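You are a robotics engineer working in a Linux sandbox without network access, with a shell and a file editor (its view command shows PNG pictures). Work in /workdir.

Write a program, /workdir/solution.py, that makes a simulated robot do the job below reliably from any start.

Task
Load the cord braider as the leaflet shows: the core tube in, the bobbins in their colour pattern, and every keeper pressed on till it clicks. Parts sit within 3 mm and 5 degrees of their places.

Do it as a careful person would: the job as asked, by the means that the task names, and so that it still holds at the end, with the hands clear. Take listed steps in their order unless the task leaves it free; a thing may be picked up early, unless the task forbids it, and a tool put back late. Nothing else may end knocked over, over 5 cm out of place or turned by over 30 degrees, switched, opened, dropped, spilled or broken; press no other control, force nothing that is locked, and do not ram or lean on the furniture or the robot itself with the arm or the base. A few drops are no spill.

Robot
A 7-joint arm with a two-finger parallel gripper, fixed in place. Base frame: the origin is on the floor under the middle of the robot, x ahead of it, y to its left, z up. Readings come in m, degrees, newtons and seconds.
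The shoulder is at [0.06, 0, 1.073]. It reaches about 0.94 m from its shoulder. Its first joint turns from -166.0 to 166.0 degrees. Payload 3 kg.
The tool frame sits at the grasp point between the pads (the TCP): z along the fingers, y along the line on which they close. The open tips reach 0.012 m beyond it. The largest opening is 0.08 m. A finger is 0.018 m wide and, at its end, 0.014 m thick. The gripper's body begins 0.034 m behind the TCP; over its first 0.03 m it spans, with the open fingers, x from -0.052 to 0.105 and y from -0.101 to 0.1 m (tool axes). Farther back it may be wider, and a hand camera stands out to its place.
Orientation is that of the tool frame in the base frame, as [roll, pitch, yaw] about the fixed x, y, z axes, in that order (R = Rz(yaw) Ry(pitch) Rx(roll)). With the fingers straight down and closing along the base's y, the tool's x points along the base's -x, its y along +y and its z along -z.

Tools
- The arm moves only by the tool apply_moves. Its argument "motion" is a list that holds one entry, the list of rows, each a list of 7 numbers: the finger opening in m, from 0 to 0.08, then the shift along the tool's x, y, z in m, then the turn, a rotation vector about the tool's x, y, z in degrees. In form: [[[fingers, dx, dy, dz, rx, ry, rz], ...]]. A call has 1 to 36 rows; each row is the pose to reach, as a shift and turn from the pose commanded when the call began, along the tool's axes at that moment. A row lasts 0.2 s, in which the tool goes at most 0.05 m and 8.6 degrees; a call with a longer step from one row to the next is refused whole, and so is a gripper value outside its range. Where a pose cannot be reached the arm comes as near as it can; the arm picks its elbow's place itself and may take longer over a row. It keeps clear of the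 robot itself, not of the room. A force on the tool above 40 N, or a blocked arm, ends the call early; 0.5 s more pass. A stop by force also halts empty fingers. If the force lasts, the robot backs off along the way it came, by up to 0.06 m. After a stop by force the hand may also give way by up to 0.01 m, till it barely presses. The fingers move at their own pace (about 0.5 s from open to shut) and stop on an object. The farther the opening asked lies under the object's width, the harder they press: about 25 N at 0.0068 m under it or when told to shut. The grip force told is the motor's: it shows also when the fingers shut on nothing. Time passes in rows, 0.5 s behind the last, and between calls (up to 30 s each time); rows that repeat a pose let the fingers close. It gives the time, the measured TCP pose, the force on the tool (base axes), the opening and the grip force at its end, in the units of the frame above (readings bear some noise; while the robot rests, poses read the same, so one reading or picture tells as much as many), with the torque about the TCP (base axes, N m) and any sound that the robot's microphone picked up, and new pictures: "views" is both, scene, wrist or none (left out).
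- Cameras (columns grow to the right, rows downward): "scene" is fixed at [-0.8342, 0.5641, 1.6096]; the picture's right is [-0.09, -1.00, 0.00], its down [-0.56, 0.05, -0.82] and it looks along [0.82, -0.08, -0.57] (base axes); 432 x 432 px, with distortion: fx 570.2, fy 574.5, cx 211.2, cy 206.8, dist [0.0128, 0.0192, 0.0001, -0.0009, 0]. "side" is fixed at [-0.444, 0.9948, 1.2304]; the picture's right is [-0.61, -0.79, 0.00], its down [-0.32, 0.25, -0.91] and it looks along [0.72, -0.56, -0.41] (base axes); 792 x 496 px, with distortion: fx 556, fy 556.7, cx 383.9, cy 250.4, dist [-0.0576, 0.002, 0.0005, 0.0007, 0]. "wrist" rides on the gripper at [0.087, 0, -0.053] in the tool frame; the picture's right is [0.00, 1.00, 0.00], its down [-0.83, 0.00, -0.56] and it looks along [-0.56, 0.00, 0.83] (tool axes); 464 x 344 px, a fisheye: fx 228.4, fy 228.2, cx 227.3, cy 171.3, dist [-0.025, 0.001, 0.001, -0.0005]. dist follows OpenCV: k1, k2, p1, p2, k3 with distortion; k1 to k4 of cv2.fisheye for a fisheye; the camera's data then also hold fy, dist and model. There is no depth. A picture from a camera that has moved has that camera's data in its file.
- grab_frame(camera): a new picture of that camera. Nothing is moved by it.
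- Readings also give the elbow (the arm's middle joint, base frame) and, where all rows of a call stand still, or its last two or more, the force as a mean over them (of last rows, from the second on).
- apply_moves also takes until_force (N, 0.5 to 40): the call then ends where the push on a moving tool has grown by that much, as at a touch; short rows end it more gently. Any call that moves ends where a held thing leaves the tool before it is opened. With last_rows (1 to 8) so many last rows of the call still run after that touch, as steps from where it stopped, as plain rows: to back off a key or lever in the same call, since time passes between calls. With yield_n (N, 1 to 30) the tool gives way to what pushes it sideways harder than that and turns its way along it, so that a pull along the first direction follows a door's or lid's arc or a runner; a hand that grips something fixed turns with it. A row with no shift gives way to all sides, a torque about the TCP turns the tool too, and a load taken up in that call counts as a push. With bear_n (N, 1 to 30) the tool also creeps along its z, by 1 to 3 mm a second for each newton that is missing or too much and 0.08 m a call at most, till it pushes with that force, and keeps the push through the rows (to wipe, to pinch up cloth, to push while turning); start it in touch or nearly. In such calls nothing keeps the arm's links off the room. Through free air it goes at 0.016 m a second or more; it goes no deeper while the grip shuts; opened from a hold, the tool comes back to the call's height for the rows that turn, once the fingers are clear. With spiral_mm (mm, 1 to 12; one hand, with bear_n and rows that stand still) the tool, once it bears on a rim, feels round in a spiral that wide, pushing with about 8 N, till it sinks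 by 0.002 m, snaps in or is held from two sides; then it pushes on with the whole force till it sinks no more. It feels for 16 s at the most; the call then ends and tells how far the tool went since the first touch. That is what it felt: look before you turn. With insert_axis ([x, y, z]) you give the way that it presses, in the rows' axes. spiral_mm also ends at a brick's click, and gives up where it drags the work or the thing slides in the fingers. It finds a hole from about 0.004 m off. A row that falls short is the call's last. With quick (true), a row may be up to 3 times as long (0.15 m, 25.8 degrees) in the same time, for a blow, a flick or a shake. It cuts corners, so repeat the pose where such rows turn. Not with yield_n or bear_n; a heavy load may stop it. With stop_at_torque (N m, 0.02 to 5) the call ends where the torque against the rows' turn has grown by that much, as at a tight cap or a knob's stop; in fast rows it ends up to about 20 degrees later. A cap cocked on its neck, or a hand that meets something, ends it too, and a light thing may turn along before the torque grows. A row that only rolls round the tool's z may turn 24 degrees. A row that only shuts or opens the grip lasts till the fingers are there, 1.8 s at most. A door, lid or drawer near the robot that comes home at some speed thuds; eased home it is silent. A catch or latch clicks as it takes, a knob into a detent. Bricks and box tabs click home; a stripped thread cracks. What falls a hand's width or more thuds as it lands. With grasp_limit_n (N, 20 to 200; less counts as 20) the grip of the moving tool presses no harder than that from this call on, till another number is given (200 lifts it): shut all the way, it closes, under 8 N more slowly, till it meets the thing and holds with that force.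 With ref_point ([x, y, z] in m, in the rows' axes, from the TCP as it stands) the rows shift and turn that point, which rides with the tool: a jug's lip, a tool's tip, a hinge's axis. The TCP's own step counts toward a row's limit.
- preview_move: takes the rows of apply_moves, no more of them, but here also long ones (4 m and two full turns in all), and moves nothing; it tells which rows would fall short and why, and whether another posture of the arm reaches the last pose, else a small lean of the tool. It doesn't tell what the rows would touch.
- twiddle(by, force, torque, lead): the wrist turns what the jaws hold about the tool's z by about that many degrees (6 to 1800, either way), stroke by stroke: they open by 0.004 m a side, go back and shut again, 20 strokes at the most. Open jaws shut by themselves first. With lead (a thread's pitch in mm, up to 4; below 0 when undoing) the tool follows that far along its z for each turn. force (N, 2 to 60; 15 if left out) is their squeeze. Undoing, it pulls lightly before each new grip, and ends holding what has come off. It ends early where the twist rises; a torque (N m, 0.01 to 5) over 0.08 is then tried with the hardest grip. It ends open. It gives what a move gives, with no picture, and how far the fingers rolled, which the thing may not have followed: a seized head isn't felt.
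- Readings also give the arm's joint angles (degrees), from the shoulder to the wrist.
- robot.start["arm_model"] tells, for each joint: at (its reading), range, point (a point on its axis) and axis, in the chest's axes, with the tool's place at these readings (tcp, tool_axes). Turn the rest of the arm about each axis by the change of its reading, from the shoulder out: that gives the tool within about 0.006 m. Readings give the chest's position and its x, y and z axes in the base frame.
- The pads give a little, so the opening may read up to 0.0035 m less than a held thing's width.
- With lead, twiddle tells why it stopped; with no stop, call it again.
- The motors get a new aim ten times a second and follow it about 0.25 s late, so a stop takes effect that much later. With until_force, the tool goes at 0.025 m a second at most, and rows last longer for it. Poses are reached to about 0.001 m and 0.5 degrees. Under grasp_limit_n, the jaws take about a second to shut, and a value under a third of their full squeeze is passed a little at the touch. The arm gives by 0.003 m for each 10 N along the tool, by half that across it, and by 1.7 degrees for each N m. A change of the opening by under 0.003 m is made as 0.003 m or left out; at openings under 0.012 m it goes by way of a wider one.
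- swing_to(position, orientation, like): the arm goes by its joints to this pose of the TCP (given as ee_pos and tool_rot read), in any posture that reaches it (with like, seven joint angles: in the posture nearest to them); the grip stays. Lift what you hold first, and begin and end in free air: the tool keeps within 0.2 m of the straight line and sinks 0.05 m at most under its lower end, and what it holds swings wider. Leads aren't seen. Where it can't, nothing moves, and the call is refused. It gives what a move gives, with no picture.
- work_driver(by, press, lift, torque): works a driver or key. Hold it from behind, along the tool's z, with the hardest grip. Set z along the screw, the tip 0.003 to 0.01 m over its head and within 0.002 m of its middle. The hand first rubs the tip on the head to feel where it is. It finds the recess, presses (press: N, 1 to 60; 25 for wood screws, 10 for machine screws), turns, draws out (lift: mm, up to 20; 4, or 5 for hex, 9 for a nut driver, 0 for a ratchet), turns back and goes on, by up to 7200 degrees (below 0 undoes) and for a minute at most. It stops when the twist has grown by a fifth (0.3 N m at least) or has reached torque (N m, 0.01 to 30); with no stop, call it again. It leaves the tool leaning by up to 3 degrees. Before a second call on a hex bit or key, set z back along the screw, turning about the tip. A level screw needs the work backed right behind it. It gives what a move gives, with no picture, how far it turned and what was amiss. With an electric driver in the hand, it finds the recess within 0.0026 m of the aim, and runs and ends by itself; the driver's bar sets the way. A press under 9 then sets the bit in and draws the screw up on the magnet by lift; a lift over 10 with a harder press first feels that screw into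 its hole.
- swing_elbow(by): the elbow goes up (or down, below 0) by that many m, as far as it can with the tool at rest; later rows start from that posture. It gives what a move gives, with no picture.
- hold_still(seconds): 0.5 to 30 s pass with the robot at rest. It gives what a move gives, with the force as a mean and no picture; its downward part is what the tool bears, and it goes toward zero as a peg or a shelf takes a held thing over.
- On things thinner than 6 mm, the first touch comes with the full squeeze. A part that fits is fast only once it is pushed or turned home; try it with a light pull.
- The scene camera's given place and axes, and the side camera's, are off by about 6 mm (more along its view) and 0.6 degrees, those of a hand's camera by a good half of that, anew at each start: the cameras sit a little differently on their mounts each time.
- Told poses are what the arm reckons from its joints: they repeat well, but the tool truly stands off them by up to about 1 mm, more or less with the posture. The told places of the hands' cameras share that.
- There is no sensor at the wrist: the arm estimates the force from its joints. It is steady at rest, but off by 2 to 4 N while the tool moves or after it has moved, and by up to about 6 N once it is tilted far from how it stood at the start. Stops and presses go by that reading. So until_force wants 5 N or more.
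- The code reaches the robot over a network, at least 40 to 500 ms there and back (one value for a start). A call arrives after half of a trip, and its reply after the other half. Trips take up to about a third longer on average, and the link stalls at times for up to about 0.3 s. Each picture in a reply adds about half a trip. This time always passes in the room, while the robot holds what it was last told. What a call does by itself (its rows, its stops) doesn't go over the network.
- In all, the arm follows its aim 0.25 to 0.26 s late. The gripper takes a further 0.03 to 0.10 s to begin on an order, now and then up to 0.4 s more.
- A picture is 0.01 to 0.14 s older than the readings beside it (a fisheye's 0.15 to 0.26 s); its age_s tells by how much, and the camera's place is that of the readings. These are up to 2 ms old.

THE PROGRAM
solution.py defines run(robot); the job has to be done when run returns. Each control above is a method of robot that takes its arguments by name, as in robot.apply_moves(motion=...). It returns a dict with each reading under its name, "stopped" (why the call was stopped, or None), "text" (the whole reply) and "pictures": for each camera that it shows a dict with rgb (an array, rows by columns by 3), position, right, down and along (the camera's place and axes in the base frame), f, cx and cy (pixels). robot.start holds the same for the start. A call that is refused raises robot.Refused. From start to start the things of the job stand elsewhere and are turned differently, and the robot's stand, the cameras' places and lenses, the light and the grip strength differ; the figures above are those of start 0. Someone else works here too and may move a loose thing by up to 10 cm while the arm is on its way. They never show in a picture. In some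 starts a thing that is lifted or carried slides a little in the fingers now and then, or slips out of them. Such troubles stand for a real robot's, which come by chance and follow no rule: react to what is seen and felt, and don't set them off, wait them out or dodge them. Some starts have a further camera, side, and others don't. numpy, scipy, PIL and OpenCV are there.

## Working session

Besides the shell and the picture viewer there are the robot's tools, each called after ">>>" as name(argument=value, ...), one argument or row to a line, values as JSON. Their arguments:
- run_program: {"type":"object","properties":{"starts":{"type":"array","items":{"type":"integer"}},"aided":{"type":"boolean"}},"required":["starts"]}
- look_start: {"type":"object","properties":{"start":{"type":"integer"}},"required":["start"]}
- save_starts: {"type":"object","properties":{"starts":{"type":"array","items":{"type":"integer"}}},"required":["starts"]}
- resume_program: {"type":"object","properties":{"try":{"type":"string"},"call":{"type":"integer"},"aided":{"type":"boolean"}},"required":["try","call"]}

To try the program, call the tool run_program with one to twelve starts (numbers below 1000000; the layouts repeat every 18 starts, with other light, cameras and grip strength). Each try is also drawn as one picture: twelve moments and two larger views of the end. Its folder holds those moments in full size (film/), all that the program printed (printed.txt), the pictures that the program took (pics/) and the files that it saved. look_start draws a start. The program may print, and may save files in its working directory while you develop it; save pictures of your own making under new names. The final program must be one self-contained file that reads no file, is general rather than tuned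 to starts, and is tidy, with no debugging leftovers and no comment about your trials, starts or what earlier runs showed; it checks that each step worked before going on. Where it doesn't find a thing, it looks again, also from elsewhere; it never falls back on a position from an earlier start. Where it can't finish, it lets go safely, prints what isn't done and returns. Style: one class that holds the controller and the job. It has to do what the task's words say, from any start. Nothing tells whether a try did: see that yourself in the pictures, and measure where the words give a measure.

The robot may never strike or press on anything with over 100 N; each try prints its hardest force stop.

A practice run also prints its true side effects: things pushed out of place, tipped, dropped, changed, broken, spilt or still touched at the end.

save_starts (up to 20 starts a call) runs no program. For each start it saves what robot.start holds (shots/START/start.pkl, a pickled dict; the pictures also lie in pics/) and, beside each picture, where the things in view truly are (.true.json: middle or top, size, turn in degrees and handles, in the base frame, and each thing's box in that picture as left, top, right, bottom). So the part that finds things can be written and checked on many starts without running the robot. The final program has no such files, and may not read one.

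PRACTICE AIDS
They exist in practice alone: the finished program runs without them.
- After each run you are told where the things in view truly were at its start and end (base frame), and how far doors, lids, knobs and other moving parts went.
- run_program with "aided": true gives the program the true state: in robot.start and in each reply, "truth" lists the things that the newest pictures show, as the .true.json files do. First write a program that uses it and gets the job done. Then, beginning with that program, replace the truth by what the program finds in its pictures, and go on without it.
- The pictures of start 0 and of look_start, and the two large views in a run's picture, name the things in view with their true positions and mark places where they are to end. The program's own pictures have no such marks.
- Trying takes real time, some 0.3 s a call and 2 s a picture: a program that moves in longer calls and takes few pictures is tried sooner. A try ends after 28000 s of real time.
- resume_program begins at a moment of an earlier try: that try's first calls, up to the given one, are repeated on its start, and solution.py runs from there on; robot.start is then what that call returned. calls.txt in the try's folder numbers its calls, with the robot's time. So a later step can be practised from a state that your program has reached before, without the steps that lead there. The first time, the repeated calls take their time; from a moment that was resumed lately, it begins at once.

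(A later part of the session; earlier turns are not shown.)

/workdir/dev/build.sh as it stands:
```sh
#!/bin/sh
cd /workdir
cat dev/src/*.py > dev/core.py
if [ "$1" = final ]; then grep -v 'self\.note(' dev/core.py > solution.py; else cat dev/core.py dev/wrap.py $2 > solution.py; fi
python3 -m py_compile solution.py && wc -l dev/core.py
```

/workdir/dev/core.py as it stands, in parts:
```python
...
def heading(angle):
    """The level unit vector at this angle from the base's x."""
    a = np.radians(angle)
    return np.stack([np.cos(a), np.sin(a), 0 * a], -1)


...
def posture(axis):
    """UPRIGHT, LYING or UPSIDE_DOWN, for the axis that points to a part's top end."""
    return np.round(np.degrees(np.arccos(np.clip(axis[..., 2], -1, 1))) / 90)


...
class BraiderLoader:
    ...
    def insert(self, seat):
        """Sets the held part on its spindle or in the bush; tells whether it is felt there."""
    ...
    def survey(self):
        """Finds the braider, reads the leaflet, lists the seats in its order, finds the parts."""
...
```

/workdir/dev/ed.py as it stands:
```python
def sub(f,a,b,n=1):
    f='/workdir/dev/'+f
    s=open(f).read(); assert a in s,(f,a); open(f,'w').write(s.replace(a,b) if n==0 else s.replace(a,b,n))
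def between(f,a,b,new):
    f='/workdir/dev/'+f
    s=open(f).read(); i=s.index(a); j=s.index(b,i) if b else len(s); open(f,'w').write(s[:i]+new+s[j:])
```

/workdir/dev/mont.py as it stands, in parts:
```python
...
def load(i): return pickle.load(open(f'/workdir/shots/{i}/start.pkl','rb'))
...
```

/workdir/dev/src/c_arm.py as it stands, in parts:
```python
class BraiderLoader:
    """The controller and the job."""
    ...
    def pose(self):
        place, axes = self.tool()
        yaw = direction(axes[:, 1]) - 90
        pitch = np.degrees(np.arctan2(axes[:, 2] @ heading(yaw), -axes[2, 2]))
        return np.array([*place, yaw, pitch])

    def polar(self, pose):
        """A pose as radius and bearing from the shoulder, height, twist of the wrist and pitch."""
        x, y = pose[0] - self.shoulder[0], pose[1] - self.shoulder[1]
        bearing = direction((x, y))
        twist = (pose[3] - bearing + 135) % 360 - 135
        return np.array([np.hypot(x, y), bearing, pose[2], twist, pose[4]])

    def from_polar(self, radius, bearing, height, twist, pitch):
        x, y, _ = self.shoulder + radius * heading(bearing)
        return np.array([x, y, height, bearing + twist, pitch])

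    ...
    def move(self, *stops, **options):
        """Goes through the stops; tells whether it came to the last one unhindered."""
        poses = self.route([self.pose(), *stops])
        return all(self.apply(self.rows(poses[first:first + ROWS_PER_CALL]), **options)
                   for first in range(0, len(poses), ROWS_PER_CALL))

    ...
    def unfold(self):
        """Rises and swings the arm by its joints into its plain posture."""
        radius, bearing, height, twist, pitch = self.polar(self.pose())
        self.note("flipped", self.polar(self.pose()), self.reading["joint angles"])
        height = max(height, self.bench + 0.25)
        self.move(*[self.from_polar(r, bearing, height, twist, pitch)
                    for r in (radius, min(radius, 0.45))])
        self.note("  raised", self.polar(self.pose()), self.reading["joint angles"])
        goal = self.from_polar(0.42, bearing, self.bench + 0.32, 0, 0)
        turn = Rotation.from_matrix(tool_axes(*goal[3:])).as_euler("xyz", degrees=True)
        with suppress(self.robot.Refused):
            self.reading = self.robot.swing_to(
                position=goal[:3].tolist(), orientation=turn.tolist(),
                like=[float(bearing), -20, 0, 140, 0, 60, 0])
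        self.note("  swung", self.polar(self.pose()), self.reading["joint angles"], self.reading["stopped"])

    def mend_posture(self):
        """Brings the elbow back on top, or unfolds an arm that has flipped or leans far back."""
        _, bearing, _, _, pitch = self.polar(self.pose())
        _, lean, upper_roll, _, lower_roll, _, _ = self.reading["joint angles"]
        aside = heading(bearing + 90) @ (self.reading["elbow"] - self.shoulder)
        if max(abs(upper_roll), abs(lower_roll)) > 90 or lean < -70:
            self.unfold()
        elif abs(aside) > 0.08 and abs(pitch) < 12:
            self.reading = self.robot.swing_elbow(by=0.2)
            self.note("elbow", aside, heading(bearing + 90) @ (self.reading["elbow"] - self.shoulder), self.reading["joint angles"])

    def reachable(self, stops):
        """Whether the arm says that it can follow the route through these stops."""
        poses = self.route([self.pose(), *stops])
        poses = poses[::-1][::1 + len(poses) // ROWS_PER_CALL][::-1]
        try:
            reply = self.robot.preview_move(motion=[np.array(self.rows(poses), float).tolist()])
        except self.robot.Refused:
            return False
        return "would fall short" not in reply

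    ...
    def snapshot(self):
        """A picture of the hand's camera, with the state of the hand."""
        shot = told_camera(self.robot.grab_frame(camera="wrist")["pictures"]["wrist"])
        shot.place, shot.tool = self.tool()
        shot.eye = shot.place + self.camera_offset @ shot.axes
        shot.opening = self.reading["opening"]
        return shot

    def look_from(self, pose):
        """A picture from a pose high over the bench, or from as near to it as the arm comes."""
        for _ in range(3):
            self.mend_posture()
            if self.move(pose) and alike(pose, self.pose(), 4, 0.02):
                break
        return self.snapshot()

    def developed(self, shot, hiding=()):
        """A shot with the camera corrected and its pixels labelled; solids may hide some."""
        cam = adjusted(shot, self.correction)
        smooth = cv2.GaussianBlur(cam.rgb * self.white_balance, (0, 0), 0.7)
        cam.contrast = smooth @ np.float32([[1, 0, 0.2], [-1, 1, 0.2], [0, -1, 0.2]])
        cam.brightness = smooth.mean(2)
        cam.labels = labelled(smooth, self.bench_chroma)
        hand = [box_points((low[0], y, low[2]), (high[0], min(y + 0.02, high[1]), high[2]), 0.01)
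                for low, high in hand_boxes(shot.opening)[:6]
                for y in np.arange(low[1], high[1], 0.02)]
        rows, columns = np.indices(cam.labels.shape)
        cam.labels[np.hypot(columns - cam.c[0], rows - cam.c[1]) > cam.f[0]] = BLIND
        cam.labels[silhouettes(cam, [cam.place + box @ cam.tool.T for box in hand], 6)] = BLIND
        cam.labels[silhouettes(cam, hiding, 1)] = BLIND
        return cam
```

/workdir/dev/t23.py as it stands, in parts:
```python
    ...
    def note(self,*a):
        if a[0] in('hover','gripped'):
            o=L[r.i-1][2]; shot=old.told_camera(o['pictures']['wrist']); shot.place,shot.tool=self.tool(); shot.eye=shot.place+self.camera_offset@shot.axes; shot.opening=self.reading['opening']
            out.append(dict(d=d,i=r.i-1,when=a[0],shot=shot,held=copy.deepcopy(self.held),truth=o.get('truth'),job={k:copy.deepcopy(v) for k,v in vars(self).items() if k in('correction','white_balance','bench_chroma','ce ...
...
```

View /workdir/dev/a.png

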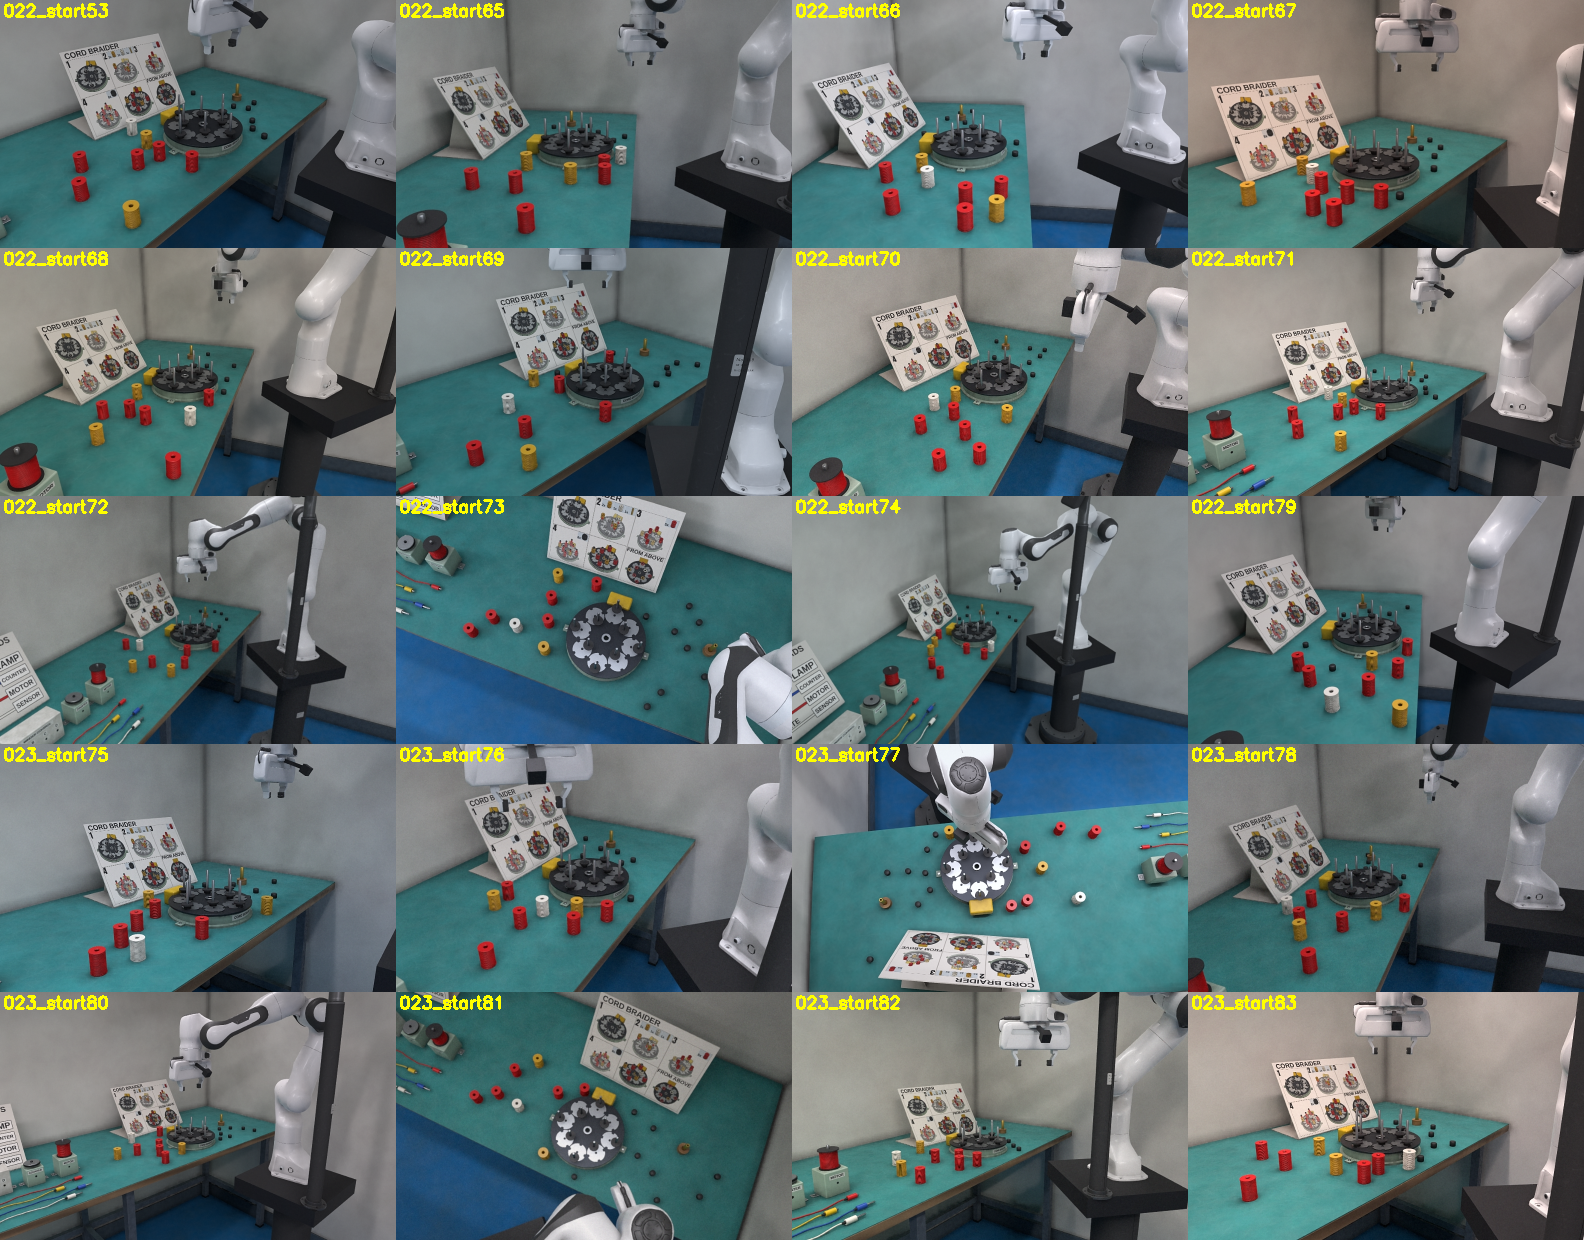

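```bash
cd /workdir; python3 - <<'E'
import cv2, numpy as np, glob, json
# side pictures which show high parts near the mast
rows=[]
for f in sorted(glob.glob('runs/*/pics/000_s*.json'))+sorted(glob.glob('shots/*/pics/000_s*.json')):
    if 'true' in f: continue
    c=json.load(open(f)); im=f[:-5]+'.png'
    d=np.array([-0.1,0.16,1.55])-c['position']; z=d@c['along']
    u,v=c['cx']+c['f']*(d@c['right'])/z,c['cy']+c['f']*(d@c['down'])/z
    if z>0 and 20<u<2*c['cx']-20 and v>-60: rows.append((round(v),round(u),im))
rows.sort(reverse=True); print(rows[:12])
seen=set(); ims=[]
for v,u,im in rows:
    if (v,u) in seen: continue
    seen.add((v,u)); x=cv2.imread(im); ims.append(cv2.resize(x,(792,496)))
    if len(ims)==4: break
cv2.imwrite('dev/a.png',np.vstack([np.hstack(ims[:2]),np.hstack(ims[2:4])]))
E
```

```text
[(1138, 308, 'runs/023_start78/pics/000_scene.png'), (883, 489, 'shots/28/pics/000_side.png'), (883, 489, 'runs/016_start28/pics/000_side.png'), (105, 530, 'shots/17/pics/000_side.png'), (105, 530, 'runs/013_start17/pics/000_side.png'), (99, 496, 'shots/5/pics/000_side.png'), (99, 496, 'runs/011_start5/pics/000_side.png'), (68, 609, 'shots/6/pics/000_side.png'), (68, 609, 'runs/011_start6/pics/000_side.png'), (-10, 552, 'shots/2/pics/000_side.png'), (-10, 552, 'runs/012_start2/pics/000_side.png'), (-10, 552, 'runs/011_start2/pics/000_side.png')]
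```

View /workdir/dev/a.png

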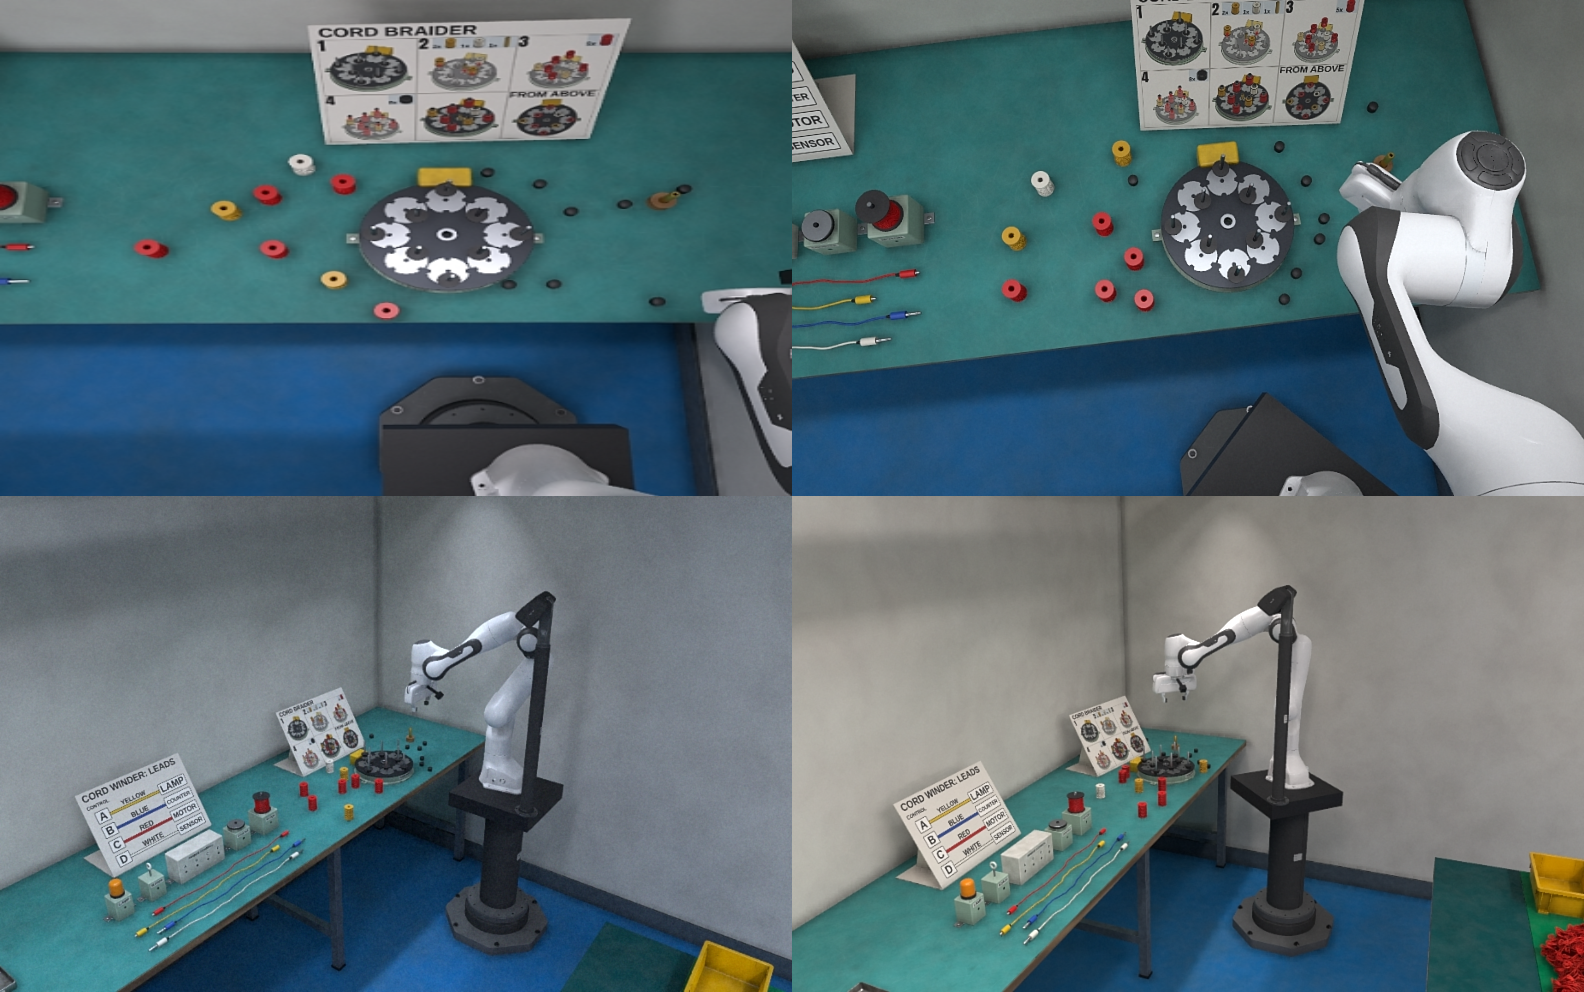

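```bash
cd /workdir; python3 - <<'E'
import numpy as np, json, cv2
def ray(f,u,v):
    c=json.load(open(f)); K=np.array([[c['f'],0,c['cx']],[0,c['fy'],c['cy']],[0,0,1]])
    x,y=cv2.undistortPoints(np.array([[[u,v]]],float),K,np.array(c['dist'],float))[0,0]
    r=np.array(c['along'])+np.array(c['right'])*x+np.array(c['down'])*y
    return np.array(c['position']),r/np.linalg.norm(r)
R=[ray('runs/023_start82/pics/000_side.json',611,400),ray('shots/17/pics/000_side.json',529,316),ray('shots/5/pics/000_side.json',487,307)]
A=sum(np.eye(3)-np.outer(r,r) for p,r in R); b=sum((np.eye(3)-np.outer(r,r))@p for p,r in R); x=np.linalg.solve(A,b)
print(x,[np.linalg.norm(np.cross(x-p,r)).round(3) for p,r in R])
for p,r in R: print(p,p+r*(0.74-p[2])/r[2])
E
python3 - <<'E'
import sys; sys.path.insert(0,'/workdir/dev')
from lg import *
import pickle
for s in (0,5,17,28):
    try:
        o=pickle.load(open(f'/workdir/shots/{s}/start.pkl','rb')); print(s,o['chest position'],o['chest axes'],o['arm_model']['point'][0])
    except Exception as e: print(e)
E
```

```text
[-0.1965803   0.19807535  0.75383807] [np.float64(0.013), np.float64(0.001), np.float64(0.013)]
[-1.0436  0.6488  1.16  ] [-0.15205722  0.16317476  0.74      ]
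[-1.0353  2.2774  2.0453] [-0.18830497  0.17551242  0.74      ]
[-2.2434  1.5009  1.7939] [-0.1826436   0.20079594  0.74      ]
0 [0.0, -0.0001, 1.073] [[1.0, 0.0, 0.0], [0.0, 1.0, 0.0], [0.0, 0.0, 1.0]] [0.06, 0.0, 0.0]
5 [0.0001, -0.0002, 1.0729] [[1.0, 0.0, 0.0], [0.0, 1.0, 0.0], [0.0, 0.0, 1.0]] [0.06, 0.0, 0.0]
17 [-0.0001, 0.0, 1.0729] [[1.0, -0.0002, 0.0], [0.0002, 1.0, 0.0], [0.0, 0.0, 1.0]] [0.06, 0.0, 0.0]
28 [0.0002, -0.0001, 1.0732] [[1.0, 0.0004, 0.0], [-0.0004, 1.0, 0.0], [0.0, 0.0, 1.0]] [0.06, 0.0, 0.0]
```

```bash
cd /workdir/dev; cat > /tmp/e.py <<'E'
import sys; sys.path.insert(0,'/workdir/dev')
from ed import *
sub('src/c_arm.py','''        """Rises and swings the arm by its joints into its plain posture."""''','''        """Rises and swings the arm by its joints into its plain posture, clear of the mast."""''')
sub('src/c_arm.py','''        goal = self.from_polar(0.42, bearing, self.bench + 0.32, 0, 0)
''','''        bearing = np.clip(bearing, -75, 75)
        goal = self.from_polar(0.42, bearing, self.bench + 0.32, 0, 0)
''')
between('src/c_arm.py','    def mend_posture(self):','    def reachable(self, stops):','''    def elbow_aside(self):
        bearing = self.polar(self.pose())[1]
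        return abs(heading(bearing + 90) @ (self.reading["elbow"] - self.shoulder))

    def mend_posture(self):
        """Brings the elbow back on top, and wrist and shoulder back round if they have flipped."""
        if np.abs(self.reading["joint angles"])[[2, 4]].max() > 90:
            self.unfold()
        elif self.elbow_aside() > 0.08 and abs(self.pose()[4]) < 12:
            self.note("elbow", self.elbow_aside(), self.reading["joint angles"])
            self.reading = self.robot.swing_elbow(by=0.2)
            self.note("  elbow then", self.elbow_aside(), self.reading["joint angles"])
            if self.elbow_aside() > 0.15:
                self.unfold()

''')
between('src/c_arm.py','    def look_from(self, pose):','    def developed(','''    def look_from(self, pose):
        """A picture from a pose high over the bench, or from as near to it as the arm comes."""
        self.mend_posture()
        if not self.reachable([pose]):
            self.unfold()
        self.move(pose)
        return self.snapshot()

''')
E
python3 /tmp/e.py; cd ..; cat > dev/x.py <<'E'

def _run(robot):
    j = BraiderLoader(robot)
    j.survey()
E
sh dev/build.sh dev dev/x.py
```

```text
1546 dev/core.py
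```

>>> run_program(
  starts=[82,79,84,50],
  aided=true,
)

```text
start 82: the program ran to its end; ended at 93 s after 138 calls; force stops 0; side effects: none; picture: runs/027_start82/film.png
truly, at the start (base frame, m): red bobbin middle [0.013, 0.713, 0.766], turned 15.0 degrees; gold bobbin middle [0.359, 0.73, 0.766], turned 23.0 degrees; red bobbin middle [0.221, 0.664, 0.766], turned -133.0 degrees; white bobbin middle [0.21, 0.814, 0.766], turned -153.0 degrees; red bobbin middle [0.122, 0.574, 0.766], turned -119.0 degrees; red bobbin middle [0.153, 0.504, 0.766], turned 102.0 degrees; gold bobbin middle [0.09, 0.783, 0.766], turned -144.0 degrees; red bobbin middle [0.204, 0.571, 0.766], turned -48.0 degrees; brass core tube middle [0.673, 0.299, 0.775], turned -45.0 degrees; bobbin keeper middle [0.467, 0.31, 0.748], turned -116.0 degrees; bobbin keeper middle [0.382, 0.306, 0.748], turned 112.0 degrees; bobbin keeper middle [0.774, 0.387, 0.748], turned -125.0 degrees; bobbin keeper middle [0.325, 0.295, 0.748], turned -93.0 degrees; bobbin keeper middle [0.577, 0.489, 0.748], turned 16.0 degrees; bobbin keeper middle [0.507, 0.328, 0.748], turned -130.0 degrees; bobbin keeper middle [0.333, 0.681, 0.748], turned 84.0 degrees
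truly, at the end (base frame, m): red bobbin middle [0.013, 0.713, 0.766], turned 15.0 degrees; gold bobbin middle [0.359, 0.73, 0.766], turned 23.0 degrees; red bobbin middle [0.221, 0.664, 0.766], turned -133.0 degrees; white bobbin middle [0.21, 0.814, 0.766], turned -153.0 degrees; red bobbin middle [0.122, 0.574, 0.766], turned -119.0 degrees; red bobbin middle [0.153, 0.504, 0.766], turned 102.0 degrees; gold bobbin middle [0.09, 0.783, 0.766], turned -144.0 degrees; red bobbin middle [0.204, 0.571, 0.766], turned -48.0 degrees; brass core tube middle [0.673, 0.299, 0.775], turned -45.0 degrees; bobbin keeper middle [0.467, 0.31, 0.748], turned -116.0 degrees; bobbin keeper middle [0.382, 0.306, 0.748], turned 112.0 degrees; bobbin keeper middle [0.774, 0.387, 0.748], turned -125.0 degrees; bobbin keeper middle [0.325, 0.295, 0.748], turned -93.0 degrees; bobbin keeper middle [0.577, 0.489, 0.748], turned 16.0 degrees; bobbin keeper middle [0.507, 0.328, 0.748], turned -130.0 degrees; bobbin keeper middle [0.333, 0.681, 0.748], turned 84.0 degrees
Traceback (most recent call last):
  File "solution.py", line 1584, in run
    _run(w)
    ~~~~^^^
  File "solution.py", line 1593, in _run
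    j.survey()
    ~~~~~~~~^^
  File "solution.py", line 1512, in survey
    pattern = self.read_pattern()
  File "solution.py", line 1020, in read_pattern
    raise RuntimeError("the leaflet's pattern could not be read")
RuntimeError: the leaflet's pattern could not be read

cpu 7.5 calls 139

start 79: the program ran to its end; ended at 76 s after 59 calls; force stops 0; side effects: none; picture: runs/027_start79/film.png
truly, at the start (base frame, m): red bobbin middle [0.573, 0.039, 0.766], turned 153.0 degrees; gold bobbin middle [0.575, 0.17, 0.766], turned -44.0 degrees; red bobbin middle [0.684, -0.177, 0.766], turned 118.0 degrees; white bobbin middle [0.68, 0.039, 0.766], turned 179.0 degrees; red bobbin middle [0.686, -0.087, 0.766], turned 65.0 degrees; red bobbin middle [0.459, 0.022, 0.766], turned 35.0 degrees; gold bobbin middle [0.498, -0.055, 0.766], turned -134.0 degrees; red bobbin middle [0.351, -0.059, 0.766], turned -157.0 degrees; brass core tube middle [0.228, -0.532, 0.775], turned -135.0 degrees; bobbin keeper middle [0.405, -0.432, 0.748], turned 53.0 degrees; bobbin keeper middle [0.338, -0.426, 0.748], turned -60.0 degrees; bobbin keeper middle [0.184, -0.372, 0.748], turned -97.0 degrees; bobbin keeper middle [0.362, -0.482, 0.748], turned -108.0 degrees; bobbin keeper middle [0.056, -0.391, 0.748], turned 127.0 degrees; bobbin keeper middle [0.238, -0.455, 0.748], turned -144.0 degrees; bobbin keeper middle [0.603, -0.114, 0.748], turned 166.0 degrees
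truly, at the end (base frame, m): red bobbin middle [0.573, 0.039, 0.766], turned 153.0 degrees; gold bobbin middle [0.575, 0.17, 0.766], turned -44.0 degrees; red bobbin middle [0.684, -0.177, 0.766], turned 118.0 degrees; white bobbin middle [0.68, 0.039, 0.766], turned 179.0 degrees; red bobbin middle [0.686, -0.087, 0.766], turned 65.0 degrees; red bobbin middle [0.459, 0.022, 0.766], turned 35.0 degrees; gold bobbin middle [0.498, -0.055, 0.766], turned -134.0 degrees; red bobbin middle [0.351, -0.059, 0.766], turned -157.0 degrees; brass core tube middle [0.228, -0.532, 0.775], turned -135.0 degrees; bobbin keeper middle [0.405, -0.432, 0.748], turned 53.0 degrees; bobbin keeper middle [0.338, -0.426, 0.748], turned -60.0 degrees; bobbin keeper middle [0.184, -0.372, 0.748], turned -97.0 degrees; bobbin keeper middle [0.362, -0.482, 0.748], turned -108.0 degrees; bobbin keeper middle [0.056, -0.391, 0.748], turned 127.0 degrees; bobbin keeper middle [0.238, -0.455, 0.748], turned -144.0 degrees; bobbin keeper middle [0.603, -0.114, 0.748], turned 166.0 degrees
cpu 11.0 calls 60

start 84: the program ran to its end; ended at 91 s after 59 calls; force stops 0; side effects: none; picture: runs/027_start84/film.png
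truly, at the start (base frame, m): red bobbin middle [0.169, 0.687, 0.766], turned -46.0 degrees; gold bobbin middle [0.078, 0.665, 0.766], turned 120.0 degrees; red bobbin middle [0.137, 0.599, 0.766], turned -23.0 degrees; white bobbin middle [0.301, 0.721, 0.766], turned 97.0 degrees; red bobbin middle [0.396, 0.802, 0.766], turned 14.0 degrees; red bobbin middle [0.098, 0.738, 0.766], turned -27.0 degrees; gold bobbin middle [0.384, 0.696, 0.766], turned 35.0 degrees; red bobbin middle [0.249, 0.843, 0.766], turned 31.0 degrees; brass core tube middle [0.708, 0.334, 0.775], turned -45.0 degrees; bobbin keeper middle [0.348, 0.337, 0.748], turned 36.0 degrees; bobbin keeper middle [0.284, 0.406, 0.748], turned -39.0 degrees; bobbin keeper middle [0.744, 0.389, 0.748], turned -11.0 degrees; bobbin keeper middle [0.576, 0.564, 0.748], turned 172.0 degrees; bobbin keeper middle [0.774, 0.297, 0.748], turned -71.0 degrees; bobbin keeper middle [0.647, 0.358, 0.748], turned -63.0 degrees; bobbin keeper middle [0.639, 0.56, 0.748], turned -3.0 degrees
truly, at the end (base frame, m): red bobbin middle [0.169, 0.687, 0.766], turned -46.0 degrees; gold bobbin middle [0.078, 0.665, 0.766], turned 120.0 degrees; red bobbin middle [0.137, 0.599, 0.766], turned -23.0 degrees; white bobbin middle [0.301, 0.721, 0.766], turned 97.0 degrees; red bobbin middle [0.396, 0.802, 0.766], turned 14.0 degrees; red bobbin middle [0.098, 0.738, 0.766], turned -27.0 degrees; gold bobbin middle [0.384, 0.696, 0.766], turned 35.0 degrees; red bobbin middle [0.249, 0.843, 0.766], turned 31.0 degrees; brass core tube middle [0.708, 0.334, 0.775], turned -45.0 degrees; bobbin keeper middle [0.348, 0.337, 0.748], turned 36.0 degrees; bobbin keeper middle [0.284, 0.406, 0.748], turned -39.0 degrees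; bobbin keeper middle [0.744, 0.389, 0.748], turned -11.0 degrees; bobbin keeper middle [0.774, 0.297, 0.748], turned -71.0 degrees; bobbin keeper middle [0.647, 0.358, 0.748], turned -63.0 degrees; bobbin keeper middle [0.639, 0.56, 0.748], turned -3.0 degrees; bobbin keeper middle [0.765, 0.233, 0.748], turned 162.0 degrees
cpu 11.9 calls 60

start 50: the program ran to its end; ended at 70 s after 60 calls; force stops 0; side effects: none; picture: runs/027_start50/film.png
truly, at the start (base frame, m): red bobbin middle [0.723, -0.106, 0.766], turned 70.0 degrees; gold bobbin middle [0.669, -0.216, 0.766], turned -49.0 degrees; red bobbin middle [0.459, -0.063, 0.766], turned 141.0 degrees; white bobbin middle [0.568, 0.018, 0.766], turned -100.0 degrees; red bobbin middle [0.698, 0.197, 0.766], turned 141.0 degrees; red bobbin middle [0.803, -0.136, 0.766], turned -113.0 degrees; gold bobbin middle [0.839, -0.007, 0.766], turned 115.0 degrees; red bobbin middle [0.69, -0.045, 0.766], turned -7.0 degrees; brass core tube middle [0.298, -0.532, 0.775], turned -135.0 degrees; bobbin keeper middle [0.478, -0.405, 0.748], turned 147.0 degrees; bobbin keeper middle [0.54, -0.449, 0.748], turned 175.0 degrees; bobbin keeper middle [0.289, -0.381, 0.748], turned -122.0 degrees; bobbin keeper middle [0.173, -0.325, 0.748], turned 12.0 degrees; bobbin keeper middle [0.368, -0.109, 0.748], turned 20.0 degrees; bobbin keeper middle [0.292, -0.203, 0.748], turned -79.0 degrees; bobbin keeper middle [0.198, -0.534, 0.748], turned 169.0 degrees
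truly, at the end (base frame, m): red bobbin middle [0.723, -0.106, 0.766], turned 70.0 degrees; gold bobbin middle [0.669, -0.216, 0.766], turned -49.0 degrees; red bobbin middle [0.459, -0.063, 0.766], turned 141.0 degrees; white bobbin middle [0.568, 0.018, 0.766], turned -100.0 degrees; red bobbin middle [0.698, 0.197, 0.766], turned 141.0 degrees; red bobbin middle [0.803, -0.136, 0.766], turned -113.0 degrees; gold bobbin middle [0.839, -0.007, 0.766], turned 115.0 degrees; red bobbin middle [0.69, -0.045, 0.766], turned -7.0 degrees; brass core tube middle [0.298, -0.532, 0.775], turned -135.0 degrees; bobbin keeper middle [0.478, -0.405, 0.748], turned 147.0 degrees; bobbin keeper middle [0.54, -0.449, 0.748], turned 175.0 degrees; bobbin keeper middle [0.289, -0.381, 0.748], turned -122.0 degrees; bobbin keeper middle [0.173, -0.325, 0.748], turned 12.0 degrees; bobbin keeper middle [0.368, -0.109, 0.748], turned 20.0 degrees; bobbin keeper middle [0.292, -0.203, 0.748], turned -79.0 degrees; bobbin keeper middle [0.198, -0.534, 0.748], turned 169.0 degrees
cpu 12.3 calls 61
```

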